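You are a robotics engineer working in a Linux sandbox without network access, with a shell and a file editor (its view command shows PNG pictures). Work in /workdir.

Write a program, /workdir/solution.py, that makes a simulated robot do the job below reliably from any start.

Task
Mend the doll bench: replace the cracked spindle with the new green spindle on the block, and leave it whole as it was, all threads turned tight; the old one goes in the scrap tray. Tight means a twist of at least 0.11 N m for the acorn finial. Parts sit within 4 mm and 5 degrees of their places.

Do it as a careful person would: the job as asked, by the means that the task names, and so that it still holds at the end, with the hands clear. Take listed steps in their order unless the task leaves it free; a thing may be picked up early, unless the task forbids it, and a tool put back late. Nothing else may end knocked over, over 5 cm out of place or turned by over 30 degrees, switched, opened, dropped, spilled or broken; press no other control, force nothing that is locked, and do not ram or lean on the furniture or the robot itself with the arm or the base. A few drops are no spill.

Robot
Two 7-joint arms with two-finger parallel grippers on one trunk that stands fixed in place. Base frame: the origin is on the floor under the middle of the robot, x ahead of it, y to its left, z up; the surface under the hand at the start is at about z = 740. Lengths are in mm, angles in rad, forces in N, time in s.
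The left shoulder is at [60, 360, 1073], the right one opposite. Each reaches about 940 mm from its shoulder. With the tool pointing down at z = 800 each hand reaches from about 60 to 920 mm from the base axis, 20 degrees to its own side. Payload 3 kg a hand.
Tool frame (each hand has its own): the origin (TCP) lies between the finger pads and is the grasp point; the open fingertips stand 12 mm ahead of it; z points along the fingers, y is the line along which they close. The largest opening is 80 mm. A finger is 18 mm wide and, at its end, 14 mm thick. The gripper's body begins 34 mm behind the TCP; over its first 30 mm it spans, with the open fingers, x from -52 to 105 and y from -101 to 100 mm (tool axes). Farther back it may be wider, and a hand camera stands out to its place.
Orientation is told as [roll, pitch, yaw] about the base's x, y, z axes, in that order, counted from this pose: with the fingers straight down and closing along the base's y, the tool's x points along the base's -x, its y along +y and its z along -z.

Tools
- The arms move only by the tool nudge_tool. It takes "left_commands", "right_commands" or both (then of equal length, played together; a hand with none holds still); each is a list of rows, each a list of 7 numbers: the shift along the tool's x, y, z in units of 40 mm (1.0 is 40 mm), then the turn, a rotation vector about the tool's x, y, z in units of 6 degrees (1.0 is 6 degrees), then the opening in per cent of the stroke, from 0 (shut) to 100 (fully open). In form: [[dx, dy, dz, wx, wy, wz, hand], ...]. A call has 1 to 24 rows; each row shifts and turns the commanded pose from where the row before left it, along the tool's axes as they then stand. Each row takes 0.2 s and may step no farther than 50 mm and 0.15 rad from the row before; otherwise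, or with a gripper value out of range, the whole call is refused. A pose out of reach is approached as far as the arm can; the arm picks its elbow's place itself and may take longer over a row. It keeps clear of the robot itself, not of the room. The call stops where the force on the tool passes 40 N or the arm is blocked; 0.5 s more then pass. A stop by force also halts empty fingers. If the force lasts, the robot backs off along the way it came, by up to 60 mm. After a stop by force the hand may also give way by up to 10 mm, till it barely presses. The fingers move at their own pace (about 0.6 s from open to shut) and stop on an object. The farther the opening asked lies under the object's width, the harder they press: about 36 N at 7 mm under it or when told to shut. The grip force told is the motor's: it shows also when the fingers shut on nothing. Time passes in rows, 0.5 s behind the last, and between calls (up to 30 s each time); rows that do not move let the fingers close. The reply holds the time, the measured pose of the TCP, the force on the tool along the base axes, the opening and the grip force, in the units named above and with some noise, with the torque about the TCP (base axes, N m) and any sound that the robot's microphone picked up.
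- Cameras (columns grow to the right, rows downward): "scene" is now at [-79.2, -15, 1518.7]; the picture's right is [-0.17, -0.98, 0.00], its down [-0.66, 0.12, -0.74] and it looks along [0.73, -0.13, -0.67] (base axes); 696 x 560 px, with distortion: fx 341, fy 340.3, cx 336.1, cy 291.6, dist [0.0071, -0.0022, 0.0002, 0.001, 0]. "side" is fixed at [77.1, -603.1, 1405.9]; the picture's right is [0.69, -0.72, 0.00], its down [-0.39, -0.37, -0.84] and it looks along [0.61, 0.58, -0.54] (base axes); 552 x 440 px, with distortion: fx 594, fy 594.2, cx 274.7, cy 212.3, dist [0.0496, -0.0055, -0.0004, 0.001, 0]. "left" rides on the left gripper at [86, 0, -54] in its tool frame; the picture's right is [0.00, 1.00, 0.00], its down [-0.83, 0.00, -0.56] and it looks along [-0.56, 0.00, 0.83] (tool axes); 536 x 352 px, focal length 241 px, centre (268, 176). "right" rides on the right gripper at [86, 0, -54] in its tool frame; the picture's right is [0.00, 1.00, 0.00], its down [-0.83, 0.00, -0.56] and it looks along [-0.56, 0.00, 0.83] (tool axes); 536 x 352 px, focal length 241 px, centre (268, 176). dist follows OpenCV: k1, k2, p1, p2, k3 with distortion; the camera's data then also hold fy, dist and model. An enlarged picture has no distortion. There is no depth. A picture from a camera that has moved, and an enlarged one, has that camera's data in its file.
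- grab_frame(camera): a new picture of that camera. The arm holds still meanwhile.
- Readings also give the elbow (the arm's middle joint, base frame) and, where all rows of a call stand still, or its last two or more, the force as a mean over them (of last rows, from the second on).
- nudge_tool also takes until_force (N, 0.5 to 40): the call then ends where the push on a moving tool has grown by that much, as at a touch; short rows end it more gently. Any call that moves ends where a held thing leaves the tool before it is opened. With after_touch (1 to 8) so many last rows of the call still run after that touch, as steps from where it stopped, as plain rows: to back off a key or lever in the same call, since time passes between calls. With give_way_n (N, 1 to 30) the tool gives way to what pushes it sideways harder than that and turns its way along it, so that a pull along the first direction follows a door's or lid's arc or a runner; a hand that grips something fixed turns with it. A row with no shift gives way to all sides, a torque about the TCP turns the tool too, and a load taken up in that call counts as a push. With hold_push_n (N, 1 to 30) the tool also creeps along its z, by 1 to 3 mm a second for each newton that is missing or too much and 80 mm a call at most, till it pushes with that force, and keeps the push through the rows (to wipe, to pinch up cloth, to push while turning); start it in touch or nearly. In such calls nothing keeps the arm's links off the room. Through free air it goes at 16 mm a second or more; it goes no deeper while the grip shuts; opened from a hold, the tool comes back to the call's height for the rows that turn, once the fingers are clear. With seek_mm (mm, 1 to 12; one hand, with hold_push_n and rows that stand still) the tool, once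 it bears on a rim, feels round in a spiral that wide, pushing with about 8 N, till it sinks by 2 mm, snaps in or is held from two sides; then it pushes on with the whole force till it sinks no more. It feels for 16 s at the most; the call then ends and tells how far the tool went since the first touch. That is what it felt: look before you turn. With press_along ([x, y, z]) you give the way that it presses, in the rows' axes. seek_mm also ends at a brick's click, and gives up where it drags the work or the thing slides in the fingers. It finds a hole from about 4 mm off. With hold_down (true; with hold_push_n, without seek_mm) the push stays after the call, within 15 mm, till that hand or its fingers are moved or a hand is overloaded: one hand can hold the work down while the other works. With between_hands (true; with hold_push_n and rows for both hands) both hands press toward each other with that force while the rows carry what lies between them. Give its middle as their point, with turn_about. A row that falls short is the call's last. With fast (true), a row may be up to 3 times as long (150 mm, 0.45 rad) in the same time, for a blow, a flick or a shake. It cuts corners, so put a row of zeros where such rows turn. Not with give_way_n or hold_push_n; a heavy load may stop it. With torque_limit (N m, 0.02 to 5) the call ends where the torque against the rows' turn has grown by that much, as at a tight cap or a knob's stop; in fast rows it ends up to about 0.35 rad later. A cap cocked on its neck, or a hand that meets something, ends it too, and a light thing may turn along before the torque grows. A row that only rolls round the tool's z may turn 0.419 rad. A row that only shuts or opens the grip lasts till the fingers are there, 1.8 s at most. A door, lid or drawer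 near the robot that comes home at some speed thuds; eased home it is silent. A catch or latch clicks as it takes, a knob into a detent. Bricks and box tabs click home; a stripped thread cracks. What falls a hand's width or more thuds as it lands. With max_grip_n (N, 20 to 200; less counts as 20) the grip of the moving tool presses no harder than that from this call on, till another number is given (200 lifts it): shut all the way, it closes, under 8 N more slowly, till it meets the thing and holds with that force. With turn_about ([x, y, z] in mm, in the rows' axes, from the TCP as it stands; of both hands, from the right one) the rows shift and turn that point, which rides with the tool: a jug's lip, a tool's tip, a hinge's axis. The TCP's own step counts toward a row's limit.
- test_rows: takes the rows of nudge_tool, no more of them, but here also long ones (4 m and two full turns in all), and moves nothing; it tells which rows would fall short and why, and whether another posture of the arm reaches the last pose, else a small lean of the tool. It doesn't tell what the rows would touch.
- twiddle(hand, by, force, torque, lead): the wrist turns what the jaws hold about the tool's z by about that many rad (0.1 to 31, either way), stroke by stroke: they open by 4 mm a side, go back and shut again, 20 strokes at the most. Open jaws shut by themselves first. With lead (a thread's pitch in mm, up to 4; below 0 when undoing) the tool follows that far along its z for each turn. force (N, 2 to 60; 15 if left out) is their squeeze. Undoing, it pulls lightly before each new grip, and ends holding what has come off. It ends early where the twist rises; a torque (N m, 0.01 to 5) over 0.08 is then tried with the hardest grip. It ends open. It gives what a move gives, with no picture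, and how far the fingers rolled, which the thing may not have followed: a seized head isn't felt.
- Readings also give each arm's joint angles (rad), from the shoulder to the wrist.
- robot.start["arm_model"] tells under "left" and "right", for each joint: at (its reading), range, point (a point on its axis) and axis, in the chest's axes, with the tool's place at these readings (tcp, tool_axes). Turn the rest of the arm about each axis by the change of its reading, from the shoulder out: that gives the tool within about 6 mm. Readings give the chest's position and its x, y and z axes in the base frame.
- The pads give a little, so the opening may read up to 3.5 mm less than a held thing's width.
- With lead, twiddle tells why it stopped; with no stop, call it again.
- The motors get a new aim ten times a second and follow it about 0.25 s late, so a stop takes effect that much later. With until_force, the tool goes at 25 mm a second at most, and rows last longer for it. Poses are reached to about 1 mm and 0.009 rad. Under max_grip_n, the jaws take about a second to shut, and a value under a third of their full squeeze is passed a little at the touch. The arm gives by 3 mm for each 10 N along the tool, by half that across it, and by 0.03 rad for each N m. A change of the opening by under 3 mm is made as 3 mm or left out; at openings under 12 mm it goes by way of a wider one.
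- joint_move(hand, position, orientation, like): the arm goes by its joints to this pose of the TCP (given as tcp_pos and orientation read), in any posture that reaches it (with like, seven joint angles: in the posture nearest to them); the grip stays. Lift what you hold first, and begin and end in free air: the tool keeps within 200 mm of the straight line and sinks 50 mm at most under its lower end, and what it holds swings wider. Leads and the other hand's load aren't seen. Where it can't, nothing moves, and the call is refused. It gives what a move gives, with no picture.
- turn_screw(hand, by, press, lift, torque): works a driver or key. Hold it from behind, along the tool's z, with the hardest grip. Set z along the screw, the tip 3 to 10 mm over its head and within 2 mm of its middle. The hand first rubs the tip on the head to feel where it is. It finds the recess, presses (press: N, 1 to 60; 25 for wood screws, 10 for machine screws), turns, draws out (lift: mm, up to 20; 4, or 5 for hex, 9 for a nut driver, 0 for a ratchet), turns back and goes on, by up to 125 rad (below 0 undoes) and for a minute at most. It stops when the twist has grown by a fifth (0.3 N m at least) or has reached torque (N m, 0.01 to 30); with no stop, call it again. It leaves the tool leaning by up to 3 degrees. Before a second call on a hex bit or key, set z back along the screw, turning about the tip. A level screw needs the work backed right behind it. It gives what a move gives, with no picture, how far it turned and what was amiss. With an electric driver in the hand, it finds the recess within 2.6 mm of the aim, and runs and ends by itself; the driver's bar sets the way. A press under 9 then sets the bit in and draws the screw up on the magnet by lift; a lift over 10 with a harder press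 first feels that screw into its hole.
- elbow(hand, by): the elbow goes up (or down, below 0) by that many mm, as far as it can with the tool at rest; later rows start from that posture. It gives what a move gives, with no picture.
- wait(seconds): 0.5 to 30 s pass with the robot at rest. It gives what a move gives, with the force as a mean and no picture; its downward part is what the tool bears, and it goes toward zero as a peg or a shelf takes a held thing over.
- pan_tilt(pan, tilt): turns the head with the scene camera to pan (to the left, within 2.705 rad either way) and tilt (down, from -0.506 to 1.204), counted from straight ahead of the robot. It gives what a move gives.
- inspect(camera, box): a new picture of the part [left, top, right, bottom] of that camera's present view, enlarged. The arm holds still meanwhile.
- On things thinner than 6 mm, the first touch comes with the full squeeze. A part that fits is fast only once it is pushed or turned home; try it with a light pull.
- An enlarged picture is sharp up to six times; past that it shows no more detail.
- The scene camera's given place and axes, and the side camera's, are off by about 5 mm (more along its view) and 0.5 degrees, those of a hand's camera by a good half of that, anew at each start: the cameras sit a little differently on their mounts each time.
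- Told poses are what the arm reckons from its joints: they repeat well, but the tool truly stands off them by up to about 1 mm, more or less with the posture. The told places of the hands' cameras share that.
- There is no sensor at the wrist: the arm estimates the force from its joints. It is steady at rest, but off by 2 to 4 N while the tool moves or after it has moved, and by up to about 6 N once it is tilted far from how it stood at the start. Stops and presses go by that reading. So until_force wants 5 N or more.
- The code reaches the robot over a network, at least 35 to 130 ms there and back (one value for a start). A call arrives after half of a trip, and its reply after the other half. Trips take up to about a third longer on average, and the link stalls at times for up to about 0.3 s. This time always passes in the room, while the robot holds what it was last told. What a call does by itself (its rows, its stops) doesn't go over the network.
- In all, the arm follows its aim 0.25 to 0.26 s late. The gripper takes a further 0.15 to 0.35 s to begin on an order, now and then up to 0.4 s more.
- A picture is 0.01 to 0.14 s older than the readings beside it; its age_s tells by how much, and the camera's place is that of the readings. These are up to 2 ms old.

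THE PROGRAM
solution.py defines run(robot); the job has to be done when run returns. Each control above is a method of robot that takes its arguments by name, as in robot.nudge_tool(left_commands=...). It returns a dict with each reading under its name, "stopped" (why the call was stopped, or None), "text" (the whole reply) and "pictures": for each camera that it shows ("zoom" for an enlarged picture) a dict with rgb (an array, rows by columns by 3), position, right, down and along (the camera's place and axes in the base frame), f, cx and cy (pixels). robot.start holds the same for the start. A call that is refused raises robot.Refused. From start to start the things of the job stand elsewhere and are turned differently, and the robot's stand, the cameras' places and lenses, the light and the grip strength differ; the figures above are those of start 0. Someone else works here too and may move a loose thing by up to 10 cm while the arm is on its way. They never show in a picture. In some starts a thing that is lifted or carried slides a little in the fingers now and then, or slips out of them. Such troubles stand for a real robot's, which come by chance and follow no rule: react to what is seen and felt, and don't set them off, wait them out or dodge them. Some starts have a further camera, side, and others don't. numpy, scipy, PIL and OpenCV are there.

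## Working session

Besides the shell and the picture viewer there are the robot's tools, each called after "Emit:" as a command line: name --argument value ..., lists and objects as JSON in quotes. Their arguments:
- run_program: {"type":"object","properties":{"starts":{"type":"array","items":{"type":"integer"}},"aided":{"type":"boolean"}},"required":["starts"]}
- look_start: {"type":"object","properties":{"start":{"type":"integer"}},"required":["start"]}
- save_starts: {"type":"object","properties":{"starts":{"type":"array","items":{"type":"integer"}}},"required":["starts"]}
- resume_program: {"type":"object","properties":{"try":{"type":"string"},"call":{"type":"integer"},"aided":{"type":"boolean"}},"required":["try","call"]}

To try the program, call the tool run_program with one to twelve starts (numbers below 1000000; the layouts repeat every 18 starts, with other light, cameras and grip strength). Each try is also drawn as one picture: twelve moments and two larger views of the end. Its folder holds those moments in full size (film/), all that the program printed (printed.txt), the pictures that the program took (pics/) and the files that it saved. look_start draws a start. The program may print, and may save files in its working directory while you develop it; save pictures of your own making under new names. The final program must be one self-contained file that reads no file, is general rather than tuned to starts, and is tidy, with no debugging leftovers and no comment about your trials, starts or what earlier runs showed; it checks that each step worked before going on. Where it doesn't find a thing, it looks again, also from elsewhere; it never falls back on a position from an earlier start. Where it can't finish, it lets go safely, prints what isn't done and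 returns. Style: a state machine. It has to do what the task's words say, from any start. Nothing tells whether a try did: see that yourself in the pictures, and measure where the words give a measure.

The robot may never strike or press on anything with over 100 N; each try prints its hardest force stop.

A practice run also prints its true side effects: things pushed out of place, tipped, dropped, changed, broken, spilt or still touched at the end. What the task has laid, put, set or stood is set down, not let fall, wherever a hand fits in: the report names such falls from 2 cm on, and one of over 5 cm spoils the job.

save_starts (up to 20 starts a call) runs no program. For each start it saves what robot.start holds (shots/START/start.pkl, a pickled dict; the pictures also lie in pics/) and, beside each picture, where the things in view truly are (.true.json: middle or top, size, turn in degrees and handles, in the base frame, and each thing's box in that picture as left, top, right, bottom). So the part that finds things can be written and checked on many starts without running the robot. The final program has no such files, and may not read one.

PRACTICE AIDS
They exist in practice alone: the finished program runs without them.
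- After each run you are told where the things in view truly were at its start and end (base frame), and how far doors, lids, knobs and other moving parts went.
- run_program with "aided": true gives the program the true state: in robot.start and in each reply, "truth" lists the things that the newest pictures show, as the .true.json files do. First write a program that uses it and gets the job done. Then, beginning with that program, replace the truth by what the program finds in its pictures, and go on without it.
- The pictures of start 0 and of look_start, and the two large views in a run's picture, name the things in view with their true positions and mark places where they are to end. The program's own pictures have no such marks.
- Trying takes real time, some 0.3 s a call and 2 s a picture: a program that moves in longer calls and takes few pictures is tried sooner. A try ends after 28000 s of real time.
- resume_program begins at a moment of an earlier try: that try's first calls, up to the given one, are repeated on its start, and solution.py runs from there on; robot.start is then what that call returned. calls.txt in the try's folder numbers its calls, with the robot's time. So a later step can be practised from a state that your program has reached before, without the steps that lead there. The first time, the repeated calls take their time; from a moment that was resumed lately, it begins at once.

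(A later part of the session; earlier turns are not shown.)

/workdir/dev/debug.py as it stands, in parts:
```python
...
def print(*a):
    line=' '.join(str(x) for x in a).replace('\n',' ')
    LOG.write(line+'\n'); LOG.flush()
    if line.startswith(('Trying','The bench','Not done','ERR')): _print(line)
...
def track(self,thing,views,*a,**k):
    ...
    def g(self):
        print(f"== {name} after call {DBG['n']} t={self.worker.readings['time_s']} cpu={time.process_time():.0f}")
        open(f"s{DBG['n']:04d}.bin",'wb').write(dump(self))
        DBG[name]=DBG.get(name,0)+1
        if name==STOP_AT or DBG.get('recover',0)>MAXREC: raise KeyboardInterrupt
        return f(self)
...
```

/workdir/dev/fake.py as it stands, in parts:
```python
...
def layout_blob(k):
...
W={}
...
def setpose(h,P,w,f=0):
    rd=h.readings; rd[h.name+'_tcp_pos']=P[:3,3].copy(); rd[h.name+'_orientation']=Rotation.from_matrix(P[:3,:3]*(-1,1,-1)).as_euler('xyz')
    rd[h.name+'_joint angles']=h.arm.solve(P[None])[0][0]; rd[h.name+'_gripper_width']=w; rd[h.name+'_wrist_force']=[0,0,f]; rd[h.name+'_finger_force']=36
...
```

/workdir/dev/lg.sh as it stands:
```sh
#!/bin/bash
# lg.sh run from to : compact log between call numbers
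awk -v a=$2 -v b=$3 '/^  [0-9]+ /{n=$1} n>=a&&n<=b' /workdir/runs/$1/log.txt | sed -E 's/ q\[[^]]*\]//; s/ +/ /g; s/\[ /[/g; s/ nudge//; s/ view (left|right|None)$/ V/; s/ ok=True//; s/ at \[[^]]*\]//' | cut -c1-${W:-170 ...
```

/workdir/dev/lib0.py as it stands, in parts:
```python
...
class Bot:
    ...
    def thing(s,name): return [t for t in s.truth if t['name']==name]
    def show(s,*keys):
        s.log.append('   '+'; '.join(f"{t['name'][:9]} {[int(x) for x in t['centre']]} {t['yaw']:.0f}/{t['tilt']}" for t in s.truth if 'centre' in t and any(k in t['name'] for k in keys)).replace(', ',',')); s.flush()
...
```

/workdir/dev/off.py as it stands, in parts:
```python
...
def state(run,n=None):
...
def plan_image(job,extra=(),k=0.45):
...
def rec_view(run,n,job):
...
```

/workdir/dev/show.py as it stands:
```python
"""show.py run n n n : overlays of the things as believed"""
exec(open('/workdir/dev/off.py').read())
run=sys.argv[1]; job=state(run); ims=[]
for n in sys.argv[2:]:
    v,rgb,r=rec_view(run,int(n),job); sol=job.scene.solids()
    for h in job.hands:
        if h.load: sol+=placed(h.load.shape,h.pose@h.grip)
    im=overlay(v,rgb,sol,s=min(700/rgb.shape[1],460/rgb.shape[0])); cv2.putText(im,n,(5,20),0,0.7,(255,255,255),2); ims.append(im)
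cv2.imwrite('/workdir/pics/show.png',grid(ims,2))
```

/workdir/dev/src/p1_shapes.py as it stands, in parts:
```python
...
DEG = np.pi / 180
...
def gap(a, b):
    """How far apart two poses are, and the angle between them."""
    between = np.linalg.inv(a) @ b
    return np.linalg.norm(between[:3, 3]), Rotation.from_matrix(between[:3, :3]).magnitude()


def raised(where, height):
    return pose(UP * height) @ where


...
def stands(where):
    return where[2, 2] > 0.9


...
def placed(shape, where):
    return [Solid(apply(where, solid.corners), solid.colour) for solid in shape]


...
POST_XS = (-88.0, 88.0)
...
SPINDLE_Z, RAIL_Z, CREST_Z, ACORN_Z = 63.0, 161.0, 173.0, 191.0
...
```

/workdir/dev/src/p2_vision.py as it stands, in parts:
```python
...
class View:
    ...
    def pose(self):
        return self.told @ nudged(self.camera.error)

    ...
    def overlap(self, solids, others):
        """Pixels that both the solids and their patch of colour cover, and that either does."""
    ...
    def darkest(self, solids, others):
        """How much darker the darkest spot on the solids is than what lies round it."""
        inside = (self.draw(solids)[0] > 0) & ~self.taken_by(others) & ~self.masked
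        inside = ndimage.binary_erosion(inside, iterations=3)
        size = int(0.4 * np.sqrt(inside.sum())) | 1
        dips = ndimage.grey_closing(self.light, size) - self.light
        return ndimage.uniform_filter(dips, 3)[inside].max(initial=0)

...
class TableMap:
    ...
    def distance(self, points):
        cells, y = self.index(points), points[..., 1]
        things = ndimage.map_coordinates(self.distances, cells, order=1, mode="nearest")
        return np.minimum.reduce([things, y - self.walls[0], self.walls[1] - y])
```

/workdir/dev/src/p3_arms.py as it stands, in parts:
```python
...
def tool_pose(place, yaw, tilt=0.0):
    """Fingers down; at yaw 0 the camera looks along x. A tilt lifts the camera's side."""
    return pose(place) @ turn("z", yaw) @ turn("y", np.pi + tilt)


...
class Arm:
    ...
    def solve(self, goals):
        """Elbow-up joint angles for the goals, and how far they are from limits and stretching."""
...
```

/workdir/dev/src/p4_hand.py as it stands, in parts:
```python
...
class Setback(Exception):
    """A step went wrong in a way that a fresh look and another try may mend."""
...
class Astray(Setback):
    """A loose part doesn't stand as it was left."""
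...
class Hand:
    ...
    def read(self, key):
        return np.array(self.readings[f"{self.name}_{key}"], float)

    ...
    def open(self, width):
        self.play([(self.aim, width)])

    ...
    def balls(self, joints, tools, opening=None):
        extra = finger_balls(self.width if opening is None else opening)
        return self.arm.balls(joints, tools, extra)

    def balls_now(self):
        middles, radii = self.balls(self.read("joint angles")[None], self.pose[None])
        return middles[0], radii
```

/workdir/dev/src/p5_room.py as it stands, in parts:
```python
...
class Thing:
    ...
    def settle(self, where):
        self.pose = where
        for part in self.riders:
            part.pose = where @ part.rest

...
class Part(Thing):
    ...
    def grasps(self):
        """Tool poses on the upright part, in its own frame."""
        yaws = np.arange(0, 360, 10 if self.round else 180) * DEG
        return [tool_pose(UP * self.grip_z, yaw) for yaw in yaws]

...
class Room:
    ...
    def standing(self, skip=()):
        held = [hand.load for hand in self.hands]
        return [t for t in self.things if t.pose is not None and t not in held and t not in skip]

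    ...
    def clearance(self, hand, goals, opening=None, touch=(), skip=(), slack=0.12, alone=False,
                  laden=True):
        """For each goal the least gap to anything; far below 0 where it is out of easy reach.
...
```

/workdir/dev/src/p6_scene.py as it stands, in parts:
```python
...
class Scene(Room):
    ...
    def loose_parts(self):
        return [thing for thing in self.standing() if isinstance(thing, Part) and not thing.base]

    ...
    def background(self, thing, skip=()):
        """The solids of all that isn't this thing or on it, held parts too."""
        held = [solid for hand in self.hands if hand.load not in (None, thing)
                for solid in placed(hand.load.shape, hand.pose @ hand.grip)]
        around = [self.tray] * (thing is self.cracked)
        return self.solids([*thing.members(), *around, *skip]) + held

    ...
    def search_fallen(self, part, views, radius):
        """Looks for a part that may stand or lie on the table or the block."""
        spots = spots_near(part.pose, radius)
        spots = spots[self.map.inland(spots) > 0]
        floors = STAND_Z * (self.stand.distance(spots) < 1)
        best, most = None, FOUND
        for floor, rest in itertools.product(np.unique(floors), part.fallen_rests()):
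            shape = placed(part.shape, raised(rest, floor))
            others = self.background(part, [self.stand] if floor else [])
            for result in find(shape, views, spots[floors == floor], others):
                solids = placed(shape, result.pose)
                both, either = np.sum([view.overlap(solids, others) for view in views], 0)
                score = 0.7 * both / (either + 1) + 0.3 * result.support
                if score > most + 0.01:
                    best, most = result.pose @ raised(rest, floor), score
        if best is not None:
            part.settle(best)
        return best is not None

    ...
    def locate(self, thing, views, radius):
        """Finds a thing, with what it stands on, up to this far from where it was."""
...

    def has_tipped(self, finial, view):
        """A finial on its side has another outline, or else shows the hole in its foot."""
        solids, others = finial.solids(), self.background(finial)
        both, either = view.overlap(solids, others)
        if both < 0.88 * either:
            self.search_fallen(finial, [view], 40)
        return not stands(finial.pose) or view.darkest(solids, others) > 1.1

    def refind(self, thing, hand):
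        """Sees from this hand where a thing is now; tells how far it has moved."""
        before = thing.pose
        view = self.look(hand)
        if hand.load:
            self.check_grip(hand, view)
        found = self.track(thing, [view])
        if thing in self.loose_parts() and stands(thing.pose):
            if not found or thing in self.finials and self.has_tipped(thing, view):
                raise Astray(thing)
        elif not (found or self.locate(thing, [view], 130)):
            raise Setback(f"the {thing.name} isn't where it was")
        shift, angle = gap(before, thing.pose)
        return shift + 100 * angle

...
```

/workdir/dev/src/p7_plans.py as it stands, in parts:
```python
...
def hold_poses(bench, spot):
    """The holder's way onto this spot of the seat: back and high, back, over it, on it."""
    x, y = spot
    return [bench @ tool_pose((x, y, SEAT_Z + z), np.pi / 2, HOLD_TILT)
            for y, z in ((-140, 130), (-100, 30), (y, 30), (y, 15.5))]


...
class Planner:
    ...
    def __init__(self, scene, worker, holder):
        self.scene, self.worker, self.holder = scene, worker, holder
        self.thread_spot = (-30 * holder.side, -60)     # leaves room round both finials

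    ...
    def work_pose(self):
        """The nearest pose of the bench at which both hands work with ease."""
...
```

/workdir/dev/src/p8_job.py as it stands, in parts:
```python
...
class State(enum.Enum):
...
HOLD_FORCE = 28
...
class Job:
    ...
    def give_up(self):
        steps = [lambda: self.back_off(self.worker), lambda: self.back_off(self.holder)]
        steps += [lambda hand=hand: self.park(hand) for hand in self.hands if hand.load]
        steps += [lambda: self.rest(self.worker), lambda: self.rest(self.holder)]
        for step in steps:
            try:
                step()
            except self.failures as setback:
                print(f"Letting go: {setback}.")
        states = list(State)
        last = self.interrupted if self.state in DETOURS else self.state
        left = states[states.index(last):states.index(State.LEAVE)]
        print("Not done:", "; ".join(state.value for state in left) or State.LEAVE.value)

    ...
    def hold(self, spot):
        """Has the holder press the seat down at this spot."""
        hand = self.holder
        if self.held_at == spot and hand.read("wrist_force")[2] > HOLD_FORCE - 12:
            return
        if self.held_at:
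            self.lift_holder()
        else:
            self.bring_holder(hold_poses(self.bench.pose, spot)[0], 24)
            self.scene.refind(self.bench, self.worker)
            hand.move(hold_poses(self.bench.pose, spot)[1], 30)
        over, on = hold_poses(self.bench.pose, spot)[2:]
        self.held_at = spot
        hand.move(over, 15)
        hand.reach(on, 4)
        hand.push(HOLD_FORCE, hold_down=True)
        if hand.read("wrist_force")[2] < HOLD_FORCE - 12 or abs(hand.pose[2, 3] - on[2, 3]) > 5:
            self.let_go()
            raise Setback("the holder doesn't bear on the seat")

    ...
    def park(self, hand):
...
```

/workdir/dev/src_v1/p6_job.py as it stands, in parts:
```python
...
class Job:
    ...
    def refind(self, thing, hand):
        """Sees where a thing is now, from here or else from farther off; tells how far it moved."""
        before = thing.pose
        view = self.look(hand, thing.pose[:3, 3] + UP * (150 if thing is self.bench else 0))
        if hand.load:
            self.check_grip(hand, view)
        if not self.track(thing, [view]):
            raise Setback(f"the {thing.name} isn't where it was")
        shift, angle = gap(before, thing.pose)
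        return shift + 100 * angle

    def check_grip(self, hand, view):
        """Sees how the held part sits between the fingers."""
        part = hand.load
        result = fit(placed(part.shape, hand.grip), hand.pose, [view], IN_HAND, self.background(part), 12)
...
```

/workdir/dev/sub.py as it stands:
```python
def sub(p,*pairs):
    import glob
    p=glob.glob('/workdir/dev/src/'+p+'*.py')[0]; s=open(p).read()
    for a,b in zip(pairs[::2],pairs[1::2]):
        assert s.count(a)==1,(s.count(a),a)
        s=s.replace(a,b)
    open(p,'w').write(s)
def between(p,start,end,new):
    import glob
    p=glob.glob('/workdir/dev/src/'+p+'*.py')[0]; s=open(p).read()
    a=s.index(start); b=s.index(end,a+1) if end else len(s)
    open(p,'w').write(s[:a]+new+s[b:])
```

```bash
cd /workdir && W=140 dev/lg.sh 064_start1029 77 112 | grep -v ODD | grep -v -E "^ (9[2-9]|10[0-3]) r"; echo ------; W=150 dev/lg.sh 064_start2068 289 310
```

```text
 77 r t172 n6 [719.2,-419.8,818.9] e[0.1,0.2,1.3] y-180.0 t0.4 F[-1.0,-0.6,-1.6] Tz-0.13 w36.8 g0.1 
 78 r t172 n2 [718.9,-420.1,817.0] e[-0.2,-0.1,-0.6] y-180.0 t-0.1 F[-1.1,-1.1,-0.9] Tz-0.09 w36.8 g0.0 
 79 V
 track finial s1.00 n92 moved [0.28 0.18 0. ] 0.00 ERR [-0.28 -0.18 -0.7 ] acorn finial [720,-420,756] 128/0
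== take_apart after call 79 t=172.5 cpu=8
 80 r t178 n24 [562.8,-126.7,1011.0] e[0.2,-0.6,1.0] y35.9 t0.3 F[0.6,-0.7,-2.1] Tz-0.13 w33.8 g0.0 
 81 r t180 n5 [545.5,-94.0,1010.9] e[0.3,-0.5,0.9] y20.1 t0.1 F[-0.4,-2.1,0.3] Tz-0.04 w33.8 g0.1 
 82 V
 track bench s0.96 n230 moved [-1.27 -0.29 0. ] 0.13 ERR [-0.66 -0.54] -0.28
 83 r t181 n2 [546.5,-93.9,1010.6] e[0.1,-0.9,0.6] y20.1 t0.1 F[1.0,-0.7,-1.2] Tz0.01 w33.8 g0.2 
 84 r t184 n12 [546.7,-93.5,948.7] e[0.3,-0.5,0.7] y-14.9 t0.2 F[0.3,-0.5,1.1] Tz0.16 w33.8 g0.1 
 85 r t185 n2 [546.2,-93.6,949.0] e[-0.2,-0.6,1.0] y-14.9 t0.2 F[-0.8,-0.6,1.7] Tz0.2 w22.8 g22.4 
 86 r t187 n7 [546.1,-93.3,949.0] e[-0.3,-0.3,1.0] y55.3 t-0.1 F[-2.9,0.2,2.0] Tz0.02 w22.8 g23.4 
 87 r t189 n1 [546.3,-93.8,948.9] e[-0.1,-0.8,0.9] y54.9 t-0.1 F[-0.7,-2.3,-0.3] Tz0.01 w33.8 g0.0 
 88 r t190 n2 [546.7,-93.8,956.6] e[0.3,-0.8,0.6] y54.8 t0.2 F[-1.5,0.1,0.2] Tz-0.13 w30.8 g0.0 
 89 r t192 n7 [546.5,-94.0,957.1] e[0.1,-1.0,1.1] y-72.4 t0.1 F[-0.9,-0.4,-1.8] Tz-0.06 w30.8 g0.1 
 90 r t193 n2 [546.0,-93.1,955.4] e[-0.4,-0.1,-0.6] y-72.2 t0.1 F[-0.5,-2.3,-0.3] Tz-0.02 w30.8 g0.1 
 91 r t197 n15 [546.1,-93.4,956.3] e[-0.3,-0.4,0.3] y-132.9 t-0.4 F[-2.3,-4.6,1.9] Tz0.02 w22.4 g17.5 
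 104 r t254 n14 [546.3,-92.7,955.6] e[-0.1,0.3,-0.4] y-72.6 t0.0 F[-1.1,-2.1,1.1] Tz0.1 w30.4 g0.1 
 105 r t258 n15 [545.5,-92.8,957.5] e[-0.9,0.2,1.5] y-133.0 t-0.2 F[-6.5,-2.2,6.3] Tz-0.16 w22.2 g17.1 
 106 r t262 n14 [545.8,-92.1,955.4] e[-0.6,0.9,-0.6] y-72.5 t0.2 F[-1.5,1.7,-1.6] Tz0.1 w30.3 g0.1 
 107 r t264 n4 [546.7,-93.2,1010.2] e[0.3,-0.2,-0.8] y-72.2 t0.2 F[-1.0,-0.3,0.3] Tz-0.15 w30.2 g0.2 
 108 r t267 n13 [546.0,-92.9,1014.1] e[-0.4,0.1,-0.9] y19.9 t0.0 F[-0.7,-0.6,0.3] Tz-0.18 w40.2 g0.1 
 109 V
 track bench ok=False s0.35 n237 moved [-0. 0. 0.] -0.00 ERR [-2.02 -22.76] 6.89
 search bench ok=False s0.2 
Trying to take off the finials, the crest board and the rail: the bench isn't where it was.
== recover after call 109 t=267.0 cpu=9
 110 r t268 n1 [546.8,-92.8,1013.8] e[0.8,0.1,-0.3] y19.8 t0.4 F[-0.8,-1.7,1.0] Tz-0.11 w48.2 g0.1 
 111 r t270 n6 [546.8,-92.7,1064.1] e[0.8,0.2,0.0] y19.8 t0.4 F[-1.5,-2.2,-1.2] Tz-0.07 w48.2 g0.1 
 112 l t272 n4 [635.5,3.9,831.1] e[-3.9,-0.9,-12.8] y-70.1 t-63.7 F[1.5,0.2,1.8] Tz-0.06 w24.5 g0.1 
------
 289 r t507 n6 [594.3,-180.8,1013.4] e[0.2,-0.3,0.3] y25.7 t-0.1 F[-1.3,-2.1,0.4] Tz-0.08 w37.2 g0.1 
== check_fit after call 289 t=507.3 cpu=16
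 290 V
 track bench s0.92 n193 moved [0.51 0.97 0. ] 0.14 ERR [-0.02 0.76] 0.07
 291 V
 misfit finial 0.4 [-0. 0.07 -0.24] -0.5
== build after call 291 t=507.3 cpu=17
== retrieve after call 291 t=507.3 cpu=17
 292 l t509 n5 [612.8,128.6,1034.6] e[0.7,0.2,-0.1] y-89.2 t-10.9 F[-1.1,0.3,-0.7] Tz-0.35 w80.0 g0.1 
 293 l t511 n5 [546.7,221.6,1079.1] e[-0.1,0.4,-0.3] y-69.4 t-0.2 F[0.2,-0.6,-0.8] Tz-0.26 w80.0 g0.0 
 294 l t512 n5 [481.4,313.8,1123.7] e[-0.2,-0.2,-0.4] y-38.4 t0.0 F[-0.4,0.0,-1.4] Tz-0.34 w80.0 g0.0 
 295 l t514 n5 [415.7,406.5,1168.5] e[-0.6,-0.3,-0.3] y-7.6 t0.1 F[-0.6,0.0,-0.9] Tz-0.44 w80.0 g0.1 
 296 l t515 n2 [400.1,428.9,1179.8] e[0.1,-1.1,-0.2] y0.1 t0.2 F[0.2,-1.2,-0.8] Tz-0.33 w80.0 g0.1 
 297 r t519 n14 [759.5,-320.3,819.3] e[-0.3,-1.6,-0.5] y74.9 t-13.9 F[1.2,-0.9,-0.6] Tz-0.15 w40.2 g0.0 
 298 r t520 n2 [759.7,-318.1,819.4] e[-0.1,0.6,-0.4] y74.9 t-13.9 F[0.8,-0.9,-1.1] Tz-0.18 w40.2 g0.1 
 299 V
 track finial s1.00 n97 moved [-0.35 0.6 0. ] 0.00 ERR [0.17 -0.32 -0.7 ] acorn finial [760,-319,756] 140/0
 300 r t522 n7 [760.0,-318.7,758.3] e[-0.2,0.6,0.5] y74.9 t-13.9 F[1.2,-1.4,-0.9] Tz0.2 w40.2 g0.1 
 301 r t523 n2 [759.9,-318.7,758.3] e[-0.3,0.6,0.5] y74.9 t-13.9 F[0.8,-1.4,-0.8] Tz0.18 w22.4 g29.6 
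 302 r t525 n7 [759.8,-318.2,787.6] e[-0.4,1.1,-0.2] y74.9 t-13.9 F[-0.4,0.1,-0.5] Tz-0.11 w22.4 g29.7 
 303 r t528 n11 [760.4,-399.3,788.9] e[-0.1,0.7,0.6] y0.1 t-13.9 F[0.7,-1.2,-0.5] Tz0.05 w22.4 g30.1 
 304 V
 grip finial right s0.99 n81 shift [0. -0.77 -0.27] pitch -0.0 foot [0. -0.77 -0.27] used=False ERR [0.15 0.69 0.06] tilt 1
 305 r t530 n4 [759.6,-399.3,766.2] e[-0.9,0.7,-0.1] y0.1 t-13.9 F[0.1,-1.5,0.6] Tz0.01 w22.4 g29.9 
 306 r t531 n4 [759.8,-399.0,758.0] e[-0.7,1.0,0.4] y0.1 t-13.9 F[0.8,-1.5,2.5] Tz0.15 w22.4 g29.3 
 307 r t532 n1 [759.6,-399.2,757.1] e[-0.9,0.8,-0.5] y0.1 t-14.0 F[0.8,-0.6,1.6] Tz0.15 w37.4 g0.1 
 308 r t534 n6 [759.7,-399.2,819.3] e[-0.8,0.8,-0.3] y0.1 t-14.0 F[-0.4,-1.3,-0.2] Tz0.1 w37.4 g0.1 
 309 V
 track finial s1.00 n97 moved [-0.01 0.48 0. ] 0.00 ERR [-0.01 -0.52 -0.7 ] acorn finial [760,-399,756] 65/0
== recover after call 309 t=534.1 cpu=18
 310 r t535 n1 [759.8,-399.2,819.4] e[0.1,0.0,0.1] y0.1 t-14.0 F[-0.3,-1.3,-0.3] Tz0.1 w45.4 g0.0 
```

```bash
cd /workdir && grep -E "^  3(1[0-9]|2[0-7]) view" runs/064_start2068/log.txt | tr '\n' ';'; W=200 dev/lg.sh 064_start1029 112 115; W=110 dev/lg.sh 064_start1029 92 103 | cut -c1-100; python3 dev/show.py 064_start1029 82 109; cp pics/show.png /tmp/a.png; python3 dev/show.py 064_start2068 $(grep -E "^  3(1[0-9]|2[0-7]) view" runs/064_start2068/log.txt | awk '{print $1}' | sed -n 4,5p); python3 -c "
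import cv2,numpy as np
a=cv2.imread('/tmp/a.png');b=cv2.imread('/workdir/pics/show.png');w=max(a.shape[1],b.shape[1])
cv2.imwrite('/workdir/pics/show.png',np.vstack([np.pad(x,((0,0),(0,w-x.shape[1]),(0,0))) for x in (a,b)]))"
```

```text
  316 view left;  317 view right;  318 view None;  319 view left;  320 view right;  327 view left; 112 l t272 n4 [635.5,3.9,831.1] e[-3.9,-0.9,-12.8] y-70.1 t-63.7 F[1.5,0.2,1.8] Tz-0.06 w24.5 g0.1 
 113 l t273 n3 [640.0,4.8,843.8] e[0.6,0.0,-0.1] y-70.0 t-65.2 F[1.1,-1.3,1.6] Tz-0.04 w24.5 g0.1 
 114 l t274 n3 [624.2,41.5,844.5] e[0.8,0.3,-0.5] y-70.4 t-64.4 F[0.8,-2.4,4.2] Tz0.05 w24.5 g0.0 
 115 l t276 n5 [610.5,79.2,944.1] e[0.8,0.4,-0.9] y-70.4 t-64.4 F[1.7,-1.3,2.3] Tz-0.07 w24.5 g0.0 
 92 r t201 n14 [546.5,-93.3,956.1] e[0.1,-0.3,0.1] y-72.8 t-0.2 F[1.1,0.3,-1.1] Tz0.11 w30.4 g0.2 
 93 r t205 n15 [546.0,-93.5,956.2] e[-0.4,-0.5,0.2] y-132.7 t-0.2 F[-2.4,-5.1,2.0] Tz-0.02 w22.5 g17
 94 r t210 n14 [545.9,-93.3,955.8] e[-0.5,-0.3,-0.2] y-72.7 t0.1 F[-0.9,-0.1,-0.6] Tz-0.02 w30.5 g0.
 95 r t214 n15 [548.0,-93.8,956.2] e[1.6,-0.8,0.2] y-132.9 t0.0 F[3.9,-3.2,2.5] Tz-0.03 w22.9 g17.8 
 96 r t219 n14 [546.1,-92.7,955.4] e[-0.3,0.3,-0.6] y-72.9 t-0.0 F[-1.6,-2.4,-0.2] Tz-0.1 w30.9 g0.0
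 97 r t223 n15 [548.0,-93.5,956.3] e[1.6,-0.5,0.3] y-132.7 t0.1 F[2.5,-3.3,0.9] Tz-0.04 w22.4 g17.4 
 98 r t227 n14 [546.3,-92.9,955.7] e[-0.1,0.1,-0.3] y-72.8 t0.1 F[-0.5,-0.6,0.1] Tz-0.05 w30.4 g0.0 
 99 r t232 n15 [547.9,-94.3,957.0] e[1.5,-1.3,1.0] y-133.1 t0.0 F[2.8,-5.8,2.3] Tz-0.14 w22.5 g16.7 
 100 r t236 n14 [546.9,-92.7,955.9] e[0.5,0.3,-0.1] y-72.8 t-0.1 F[0.3,-0.9,-1.4] Tz-0.02 w30.5 g0.0
 101 r t240 n15 [548.6,-94.2,956.0] e[2.2,-1.2,0.0] y-133.1 t0.1 F[5.0,-0.5,-0.7] Tz-0.02 w22.8 g17.
 102 r t245 n14 [546.5,-91.8,955.3] e[0.1,1.2,-0.7] y-72.8 t-0.1 F[-1.1,-1.6,-0.7] Tz0.05 w30.8 g0.0
 103 r t249 n15 [548.9,-93.4,956.6] e[2.5,-0.4,0.6] y-133.2 t0.1 F[4.7,-1.8,-1.5] Tz0.18 w22.4 g16.6
```

View /workdir/pics/show.png

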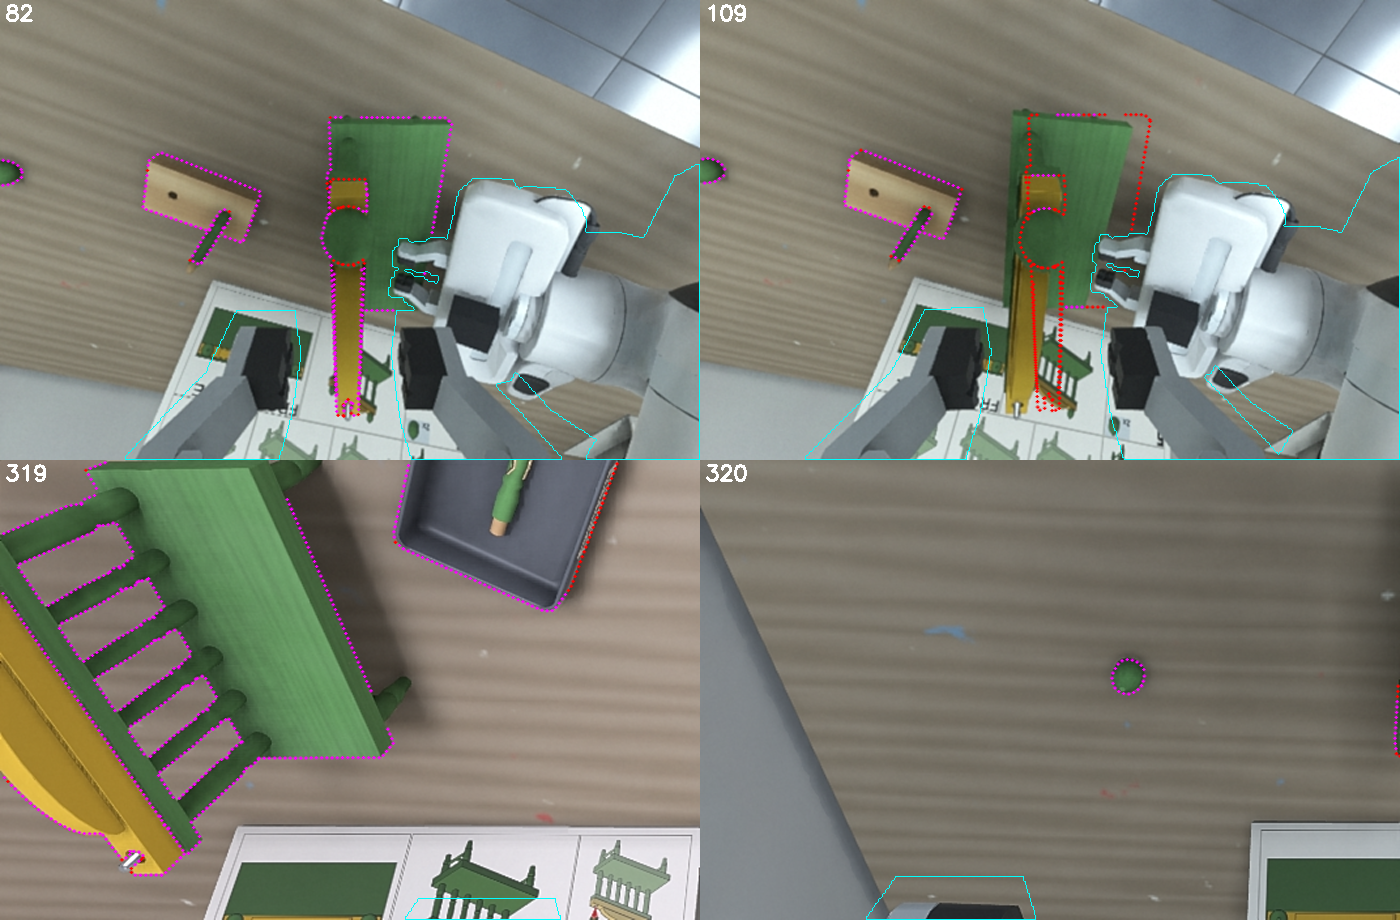

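```bash
cd /workdir && cat > dev/creep.py <<'EOF'
import glob,re,sys,numpy as np
for f in sorted(sum((glob.glob(f'runs/{p}*/log.txt') for p in sys.argv[1:]),[])):
    n=0; out=[]; F=[]
    for l in open(f):
        m=re.match(r'  \d+ nudge . t\d+ n1[56] .* F\[(.*?)\].* w2[23]\.\d g([\d.]+)',l)
        if m and float(m[2])<26: n+=1; F.append(np.hypot(*eval(m[1])[:2]))
        m=re.match(r'    track bench ok=(\w+) .* moved \[(.*?)\] (\S+)',l)
        if m:
            if n>5: d=[float(x) for x in m[2].split()]; out.append(f"({d[0]:.1f},{d[1]:.1f},{float(m[3]):.1f}°,F{np.mean(F):.1f})" if m[1]=='True' else 'LOST')
            n=0; F=[]
    if out: print(f[5:8],f[-12:-8],*out)
EOF
python3 dev/creep.py 039 041 045 051 064; grep -E " l t.* F\[[^]]*,(1[5-9]|[23][0-9])\.[0-9]\]" runs/064_start1029/log.txt | cut -c1-130
```

```text
039 1012 (0.1,0.2,-0.1°,F3.0) (0.2,0.2,-0.0°,F2.9)
039 1013 (-0.3,0.3,0.1°,F2.6) (-0.2,0.2,0.3°,F4.3)
039 1014 (-0.0,-0.1,-0.0°,F2.7) (-0.2,0.7,0.2°,F2.2) (0.5,0.3,-0.1°,F3.7) (0.1,2.2,-1.0°,F2.0)
039 1015 (-0.6,0.6,0.3°,F2.6) (-0.0,-0.0,0.1°,F2.4)
041 1016 (0.4,1.1,0.0°,F1.8) (0.1,0.1,0.1°,F4.0) (0.0,0.6,0.1°,F2.3) (-0.5,0.3,0.2°,F1.5)
041 1017 (-0.3,1.4,0.2°,F2.6) (-0.6,0.6,0.1°,F2.6)
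041 1018 (-0.1,0.5,-0.2°,F2.5) (-0.1,-0.2,0.0°,F1.9) (0.6,0.4,-0.1°,F3.2) (-0.3,6.0,-2.9°,F4.8)
041 1019 (0.1,0.0,-0.1°,F1.9) (0.5,0.1,0.3°,F2.8) (0.0,-0.1,-0.1°,F4.0) (-0.1,0.3,0.1°,F3.3)
041 1020 (1.0,0.2,0.1°,F2.8) (-0.2,0.1,0.1°,F2.6) (0.3,0.4,-0.1°,F3.0) (0.1,2.0,0.8°,F3.3)
045 1021 (0.2,1.6,-0.0°,F3.2) (0.2,-0.5,0.0°,F3.5) (0.3,0.2,-0.0°,F3.0) (0.9,0.4,-0.4°,F2.5)
045 1022 (0.1,0.9,-0.0°,F3.7) (-1.3,0.7,0.3°,F3.8) (0.3,0.1,0.1°,F2.8) (-0.2,0.1,0.0°,F3.6)
045 1023 (-0.2,1.6,-0.0°,F4.0) (0.2,-0.2,0.2°,F2.6) (0.5,-0.1,-0.1°,F3.5) (-0.5,0.7,0.6°,F1.4)
045 1024 (-0.5,0.2,0.2°,F2.3) (-0.1,-0.1,0.1°,F3.5) (-0.4,0.0,0.2°,F1.7) (-0.6,0.0,0.1°,F1.5)
051 1025 (-0.3,1.3,0.6°,F3.0) (-1.0,0.4,0.6°,F3.8) (0.6,1.1,0.1°,F2.0) (0.2,0.1,0.1°,F2.1)
051 1026 (0.0,0.1,0.2°,F2.2) (0.1,-0.1,0.0°,F2.7)
051 1027 (-0.1,0.0,-0.0°,F2.4) (0.1,-0.1,0.1°,F3.1) (0.5,-0.2,-0.1°,F2.3) (-0.2,0.1,0.1°,F2.4)
051 1028 (-0.3,1.5,0.8°,F2.9) (0.1,0.3,-0.1°,F3.0) (0.1,0.1,-0.1°,F3.3) (0.1,-0.0,0.1°,F2.7)
064 1029 (0.2,0.8,0.1°,F2.9) LOST (1.2,0.9,-0.4°,F2.6) (-0.1,0.4,0.3°,F3.3)
064 1039 (-1.6,3.4,1.4°,F3.4) (-0.2,0.2,0.2°,F2.8) (0.6,0.5,-0.0°,F1.9) (-0.4,1.6,0.2°,F2.5)
064 2000 (0.5,1.3,0.1°,F3.7) (-0.1,0.1,-0.1°,F3.3) (0.3,0.5,-0.2°,F1.9) (0.1,-0.2,0.0°,F2.5)
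064 2068 (-0.2,1.3,0.4°,F4.4) (0.2,0.3,0.0°,F3.0) (-0.0,0.0,-0.0°,F4.1) (-0.2,0.5,0.4°,F3.2)
  34 nudge l t51 n3 [639.1,2.9,829.4] e[3.0,-1.2,-1.1] y-70.3 t-65.1 F[0.7,-1.3,26.3] Tz0.04 w24.5 g0.0 q[0.6,0.68,-0.18,1.92,2.08
  139 nudge l t304 n3 [652.7,-28.4,829.2] e[2.5,-0.6,-1.3] y-77.4 t-65.0 F[0.8,-0.3,26.6] Tz-0.02 w24.0 g0.1 q[0.49,0.75,-0.05,1.7
  196 nudge l t403 n3 [630.2,-68.4,829.3] e[2.1,-1.7,-1.2] y-77.3 t-64.8 F[1.1,-1.5,27.4] Tz-0.17 w24.0 g0.2 q[0.54,0.75,-0.0,1.78
  383 nudge l t657 n3 [652.5,-29.0,829.1] e[2.0,-1.6,-1.4] y-76.6 t-65.2 F[2.0,-1.5,25.0] Tz-0.12 w24.2 g0.1 q[0.29,0.76,0.2,1.78,
```

```bash
cd /workdir && cat > /tmp/c.py <<'EOF'
import glob,re,sys,numpy as np
R=[]
for f in sorted(sum((glob.glob(f'runs/{p}*/log.txt') for p in '039 041 045 051 064'.split()),[])):
    n=0; prev=None; P=[]
    for l in open(f):
        m=re.match(r'  \d+ nudge . t\d+ n1[56] (\[.*?\]) e(\[.*?\]) .* F\[(.*?)\].* w2[23]\.\d g([\d.]+)',l)
        if m and float(m[4])<26: n+=1; aim=np.array(eval(m[1]))-eval(m[2]); P.append(eval(m[3]))
        m=re.match(r'    track bench ok=(\w+) .* at \[(.*?)\] moved \[(.*?)\] (\S+) ERR \[(.*?)\] (\S+)',l)
        if m:
            fl=lambda s:np.array([float(x) for x in s.split()])
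            if n>5:
                at,e,a=prev; x=88*np.sign(at[0]-aim[0]); d=fl(m[3])
                R.append((e[1]+x*a/57.3,e[0],x,(d[1]-30*float(m[4])/57.3) if m[1]=='True' else 25,*np.mean(P,0)[:2]))
            n=0; P=[]; prev=(fl(m[2]),fl(m[5]),float(m[6]))
R=np.array(R); np.set_printoptions(suppress=True,precision=1)
print(R[np.argsort(-R[:,3])[:10]]); print(R.mean(0),R.std(0)); print(np.corrcoef(np.c_[R[:,[0,1,2,4,5]],np.minimum(R[:,3],3)].T)[-1].round(2).tolist())
for lo,hi in((-9,-.5),(-.5,0),(0,.5),(.5,9)): k=(R[:,0]>lo)&(R[:,0]<=hi); print(lo,hi,k.sum(),np.median(R[k,3]).round(2),R[k,3].max().round(1))
EOF
python3 /tmp/c.py; sed -n 90,140p dev/fake.py | cut -c1-200
```

```text
[[ -1.   -0.7  88.   25.    1.   -3.3]
 [ -0.1  -0.6  88.    7.5   2.9  -0.3]
 [  0.1   0.2  88.    2.7  -0.7   1.4]
 [ -0.   -0.  -88.    2.7   1.8  -2.4]
 [ -0.2   0.5 -88.    1.6   2.1  -2. ]
 [ -0.2   0.6 -88.    1.6   3.6  -1.2]
 [ -0.7  -0.4  88.    1.6  -2.6  -1.5]
 [ -0.2  -0.3  88.    1.4  -1.2  -1.2]
 [ -0.1   1.4 -88.    1.3   3.3  -1.3]
 [  0.6   0.2 -88.    1.2  -0.4  -1.9]]
[-0.1  0.   0.   0.9 -0.4 -0.9] [ 0.4  0.5 88.   3.   2.   1.2]
[0.03, 0.1, -0.11, 0.41, -0.16, 1.0]
-9 -0.5 10 0.19 25.0
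-0.5 0 40 0.13 7.5
0 0.5 19 0.41 2.7
0.5 9 5 0.95 1.2
def misfit(part,seen,wanted): return 0 if seen is not None else np.inf
def watch(self): self.stand_by(); return V(self.holder)
Job.watch=watch
def search_fallen(self,part,views,radius):
    if id(part) in W['fallen']: part.settle(W['fallen'].pop(id(part)))
    return True
Scene.search_fallen=search_fallen
_hf=Job.has_fallen_home
def has_fallen_home(self,part,views): self.watch(); return False
Job.has_fallen_home=has_fallen_home
_TM=TableMap
def one(k,seed,mode,v=False):
    global TableMap
    TableMap=_TM; job=layout_blob(k); m=job.scene.map; TableMap=lambda *a:m
    W.update(job=job,rng=np.random.default_rng(seed),log=[],v=v,mode=mode,left=1,fallen={},rows=0,calls=0)
    for h in job.hands: setpose(h,h.aim,h.width)
    job.scene.track(job.scene.tray,[]) if mode=='none' else None
    t=time.process_time()
    try: job.run()
    except Exception: say('CRASH',' | '.join(l.strip() for l in traceback.format_exc().split('\n') if l.strip(' ~^'))[-400:])
    g=gap(job.bench.pose,job.first_pose)
    return W['log'],time.process_time()-t,g
if __name__=='__main__':
    s0,n,mode=int(sys.argv[1]),int(sys.argv[2]),sys.argv[3]
    for seed in range(s0,s0+n):
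        log,t,g=one(seed%18,seed,mode,'v' in sys.argv)
        ok=log[-1].startswith('The bench'); c=collections.Counter(re.sub(r'Trying to [^:]*:','!!',l) for l in log[:len(log)-ok])
        builtins.print(seed,'L%d'%(seed%18),'OK' if ok else 'FAIL',f"{t:.0f}s rows{W['rows']} home{g[0]:.0f}/{g[1]/DEG:.0f}",' ; '.join(f'{k}x{n}' if n>1 else k for k,n in c.items())[:900],flush=True)
    if 'v' in sys.argv: cv2.imwrite('/workdir/pics/show.png',plan_image(W['job'],k=.7))
```

```bash
cd /workdir && cat > /tmp/t.py <<'EOF'
__name__='x'
exec(open('/workdir/dev/fake.py').read())
W.update(log=[],v=False,rows=0,calls=0)
spots=[(x,y) for x in (-60,-45,-30,0,30) for y in (-60,-50,-40,-30)]
res=[];sl=[]
for k in range(18):
    job=layout_blob(k); sc=job.scene
    for h in job.hands: setpose(h,h.aim,h.width)
    job.bench.settle(job.plan.work_pose()); row=[];r2=[]
    for s in spots:
        P=hold_poses(job.bench.pose,s)[3]; setpose(job.holder,P,24); r2.append([job.holder.arm.solve(P[None])[1][0],sc.clearance(job.holder,[P],24,touch=[job.bench],alone=True)[0]])
        mo,ro=job.holder.balls_now(); g=[]
        for x in POST_XS:
            goals=np.array([job.bench.pose@tool_pose((x,0,ACORN_Z+z),a*DEG) for a in range(0,360,10) for z in ([25]+[17]*(abs(np.cos(a*DEG))>.76))])
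            m,r=job.worker.balls(job.worker.arm.solve(goals)[0],goals,33)
            g.append((np.linalg.norm(m[:,:,None]-mo,axis=3)-r[:,None]-ro).min())
        row.append(g)
    res.append(row); sl.append(r2)
res=np.array(res); sl=np.array(sl)
for i,s in enumerate(spots): builtins.print(s,'far',np.percentile(res[:,i,0],[0,50]).round(),'near',np.percentile(res[:,i,1],[0,50]).round(),'slack',sl[:,i,0].min().round(2),'room',np.percentile(sl[:,i,1],[0,50]).round())
EOF
python3 /tmp/t.py
```

```text
Traceback (most recent call last):
  File "/tmp/t.py", line 14, in <module>
    goals=np.array([job.bench.pose@tool_pose((x,0,ACORN_Z+z),a*DEG) for a in range(0,360,10) for z in ([25]+[17]*(abs(np.cos(a*DEG))>.76))])
                                                                                                            ~~~~^^~~~~~~~~~~~~~~~~~~~~~~~
TypeError: can't multiply sequence by non-int of type 'numpy.bool'
```

```bash
cd /workdir && sed -i 's/\[17\]\*(abs(np.cos(a\*DEG))>.76)/[17]*int(abs(np.cos(a*DEG))>.76)/' /tmp/t.py && python3 /tmp/t.py
```

```text
(-60, -60) far [28. 39.] near [54. 59.] slack 0.25 room [ 7. 23.]
(-60, -50) far [18. 30.] near [44. 49.] slack 0.17 room [ 9. 21.]
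(-60, -40) far [ 8. 22.] near [34. 40.] slack 0.07 room [-193.   18.]
(-60, -30) far [-2. 15.] near [25. 30.] slack -0.14 room [-214.    8.]
(-45, -60) far [29. 41.] near [49. 54.] slack 0.37 room [21. 23.]
(-45, -50) far [19. 33.] near [39. 44.] slack 0.31 room [21. 21.]
(-45, -40) far [ 9. 26.] near [29. 34.] slack 0.24 room [18. 18.]
(-45, -30) far [-1. 18.] near [19. 25.] slack 0.16 room [8. 8.]
(-30, -60) far [31. 45.] near [44. 49.] slack 0.46 room [23. 23.]
(-30, -50) far [21. 37.] near [34. 39.] slack 0.41 room [21. 21.]
(-30, -40) far [12. 29.] near [24. 29.] slack 0.36 room [18. 18.]
(-30, -30) far [ 2. 22.] near [14. 19.] slack 0.3 room [8. 8.]
(0, -60) far [37. 53.] near [37. 40.] slack 0.55 room [-1. 23.]
(0, -50) far [28. 46.] near [27. 30.] slack 0.54 room [ 3. 21.]
(0, -40) far [19. 38.] near [17. 20.] slack 0.53 room [10. 18.]
(0, -30) far [10. 32.] near [ 7. 10.] slack 0.49 room [8. 8.]
(30, -60) far [46. 64.] near [31. 33.] slack 0.54 room [-13.  23.]
(30, -50) far [38. 57.] near [21. 23.] slack 0.52 room [-10.  21.]
(30, -40) far [29. 50.] near [11. 13.] slack 0.51 room [-6. 18.]
(30, -30) far [20. 43.] near [1. 3.] slack 0.5 room [-2.  8.]
```

```bash
cd /workdir && python3 - <<'EOF'
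exec(open('dev/sub.py').read())
between('p6','    def has_tipped(','    def refind(','''    def check_rest(self, finial, view):
        """Sets right whether a loose finial stands or lies, which only a near view tells."""
        before = finial.pose
        likeness = self.likeness(finial, before, [view], self.background(finial))
        if likeness < 0.88 or not stands(before):
            self.search_fallen(finial, [view], 40)
        if stands(finial.pose) != stands(before):
            raise Setback(f"the finial {'lies' if stands(before) else 'stands'} after all")
        finial.pose = before

''')
sub('p6',
'''        found = self.track(thing, [view])
        if thing in self.loose_parts() and stands(thing.pose):
            if not found or thing in self.finials and self.has_tipped(thing, view):
                raise Astray(thing)
        elif not (found or self.locate(thing, [view], 130)):
            raise Setback(f"the {thing.name} isn't where it was")
''',
'''        if not self.track(thing, [view]):
            if thing in self.loose_parts() and stands(before):
                raise Astray(thing)
            if not self.locate(thing, [view], 130):
                raise Setback(f"the {thing.name} isn't where it was")
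        if thing in self.finials:
            self.check_rest(thing, view)
''',
'''                solids = placed(shape, result.pose)
                both, either = np.sum([view.overlap(solids, others) for view in views], 0)
                score = 0.7 * both / (either + 1) + 0.3 * result.support
                if score > most + 0.01:
                    best, most = result.pose @ raised(rest, floor), score
''',
'''                where = result.pose @ raised(rest, floor)
                score = 0.7 * self.likeness(part, where, views, others) + 0.3 * result.support
                if score > most + 0.01:
                    best, most = where, score
''',
'''    def search_fallen(''',
'''    def likeness(self, part, where, views, others):
        """How well a part at this pose fills its patch of colour, from 0 to 1.

        A finial that shows the hole in its foot can't be standing.
        """
        solids = placed(part.shape, where)
        if part in self.finials and stands(where):
            if any(view.darkest(solids, others) > 1.1 for view in views):
                return 0.0
        both, either = np.sum([view.overlap(solids, others) for view in views], 0)
        return both / (either + 1)

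    def search_fallen(''')
sub('p7','(-30 * holder.side, -60)     #','(-20 * holder.side, -46)     #')
sub('p8',
'''        if self.held_at == spot and hand.read("wrist_force")[2] > HOLD_FORCE - 12:
            return
''',
'''        in_place = self.held_at and gap(hand.pose, hold_poses(self.bench.pose, spot)[3])[0] < 7
        if in_place and hand.read("wrist_force")[2] > HOLD_FORCE - 12:
            return
''',
'''        self.park(hand)
        self.lost = part
        return State.RECOVER
''',
'''        self.park(hand)
        return State.RETRIEVE
''')
EOF
cat > /tmp/t.py <<'EOF'
exec(open('/workdir/dev/off.py').read())
run='064_start2068'
job=state(run,291); sc=job.scene
f=[f for f in sc.finials if not f.base][0]
G=f.pose@f.grasps()
for h in (0,20,41,62): print(h,sc.clearance(job.worker,raised(G,h),40,skip=[f],alone=True).round().astype(int).tolist())
a=plan_image(job,k=.55); job2=state(run,151); cv2.imwrite('/workdir/pics/show.png',np.hstack([a,plan_image(job2,k=.55)]))
# classification on hover views
for run in ('064_start2068','056_start1026','058_start1026'):
    if not os.path.exists('/workdir/runs/'+run): continue
    job=state(run); sc=job.scene
    for l in open(f'/workdir/runs/{run}/log.txt'):
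        if l.startswith('=='): st=l.split()[1]
        if re.match(r'  \d+ view',l): n=int(l.split()[0])
        elif l.startswith('    track finial') and st!='recover':
            v,rgb,r=rec_view(run,n,job); f=min([f for f in sc.finials if not f.base],key=lambda f:np.linalg.norm(f.pose[:3,3]-v.pose[:3,3]))
            t=min((t for t in r['truth'] if 'acorn' in t['name']),key=lambda t:np.linalg.norm(f.pose[:3,3]-t['centre']))
            b=stands(f.pose); ok=sc.track(f,[v]); lk=sc.likeness(f,f.pose,[v],sc.background(f))
            try: sc.check_rest(f,v); m=''
            except Setback as e: m=e
            print(run[:3],n,'believed',b,'track',ok,f'{lk:.2f} tilt',t['tilt'],m)
EOF
python3 /tmp/t.py; ls runs | tail -14 | tr '\n' ' '
```

```text
0 [2, 2, 2, -196, -213, -225, -208, -190, 2, 2, 2, 2, 2, 2, 2, 2, 2, 2, 2, 2, 2, 2, 2, 2, 2, 2, 2, 2, 2, 2, 2, 2, 2, 2, 2, 2]
20 [8, 8, 8, -196, -213, -225, -208, -190, 8, 8, 8, 8, 8, 8, 8, 8, 8, 8, 8, 8, 8, 8, 8, 8, 8, 8, 8, 8, 8, 8, 8, 8, 8, 8, 8, 8]
41 [20, 20, 20, -196, -213, -225, -208, -190, 20, 20, 20, 20, 20, 20, 20, 20, 20, 20, 20, 20, 20, 20, 20, 20, 20, 20, 20, 20, 20, 20, 20, 20, 20, 20, 20, 20]
62 [25, 26, 30, -196, -213, -225, -208, -190, 24, 22, 24, 27, 33, 35, 35, 35, 31, 27, 25, 26, 30, 35, 35, 35, 35, 35, 35, 35, 35, 35, 35, 35, 35, 35, 31, 27]
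064 80 believed True track True 0.95 tilt 0 
064 121 believed True track True 0.96 tilt 0 
064 273 believed True track False 0.00 tilt 0 
064 299 believed True track True 0.98 tilt 0 
064 309 believed True track True 0.96 tilt 0 
064 336 believed False track True 0.89 tilt 0 the finial stands after all
064 348 believed True track False 0.52 tilt 82 the finial lies after all
064 376 believed False track True 0.92 tilt 82 
064 378 believed False track True 0.92 tilt 82 
064 399 believed True track True 0.97 tilt 0 
064 422 believed True track True 0.96 tilt 0 
056 509 believed True track True 0.97 tilt 0 
056 558 believed False track True 0.97 tilt 110 
056 580 believed True track True 0.99 tilt 0 
056 600 believed True track True 0.97 tilt 0 
056 621 believed True track True 0.97 tilt 0 
058 620 believed True track True 0.97 tilt 0 
058 645 believed True track True 0.98 tilt 0 
058 703 believed True track True 0.98 tilt 0 
058 723 believed True track True 0.96 tilt 0 
053_start1026 054_start1026 055_start1026 056_start1026 057_start1026 058_start1026 063_start1029 063_start1031 063_start1033 063_start1039 064_start1029 064_start1039 064_start2000 064_start2068 
```

View /workdir/pics/show.png

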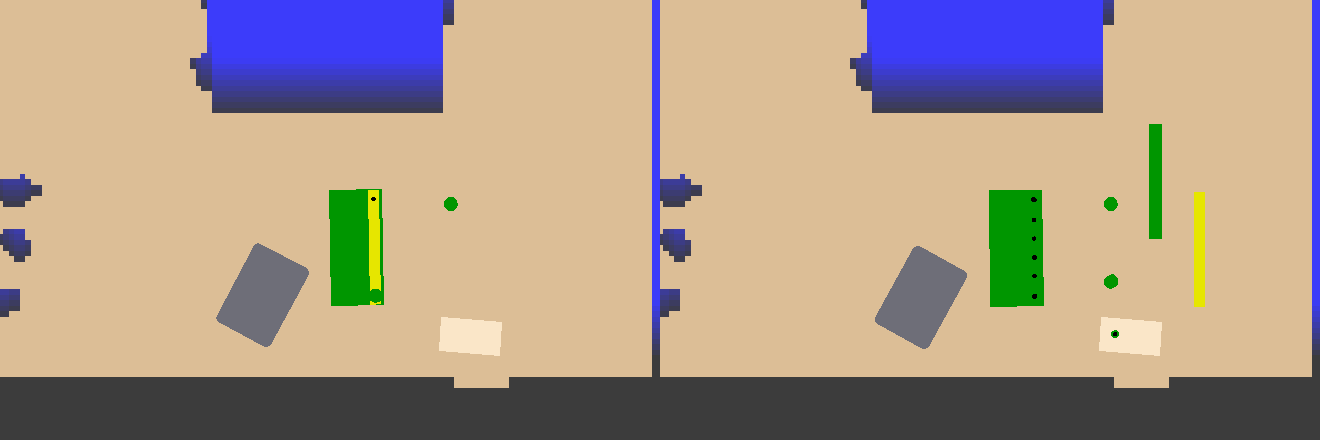

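```bash
cd /workdir && cat > /tmp/t.py <<'EOF'
exec(open('/workdir/dev/off.py').read())
run='064_start2068'
job=state(run,291); sc=job.scene; h=job.worker
f=[f for f in sc.finials if not f.base][0]
G=(f.pose@f.grasps())[:1]
m,r=h.balls(h.arm.solve(G)[0],G,40)
for t in sc.things: d=t.distance(m[0])-r; print(t.name,t.pose[:3,3].round(),d.min().round(),d.argmin())
d=sc.map.distance(m[0])-r; print('map',d.min(),d.argmin(),m[0][d.argmin()],sc.map.walls)
EOF
python3 /tmp/t.py
```

```text
bench [ 681. -180.  740.] 21.0 8
spindle [ 732. -179.  803.] 33.0 8
spindle [ 698. -180.  803.] 28.0 1
cracked spindle [637.  -0. 752.] 248.0 8
spindle [ 630. -181.  803.] 30.0 1
rail [ 681. -180.  901.] 16.0 1
crest board [ 681. -180.  913.] 2.0 1
finial [ 760. -319.  740.] 6.0 34
finial [ 593. -182.  937.] 23.0 1
tray [594.  24. 740.] 193.0 8
block [ 521. -327.  740.] 158.0 22
new spindle [ 664. -180.  803.] 23.0 1
map 72.13884814031934 23 [ 847.82 -318.71  821.  ] (np.float64(-685.0), np.float64(845.0))
```

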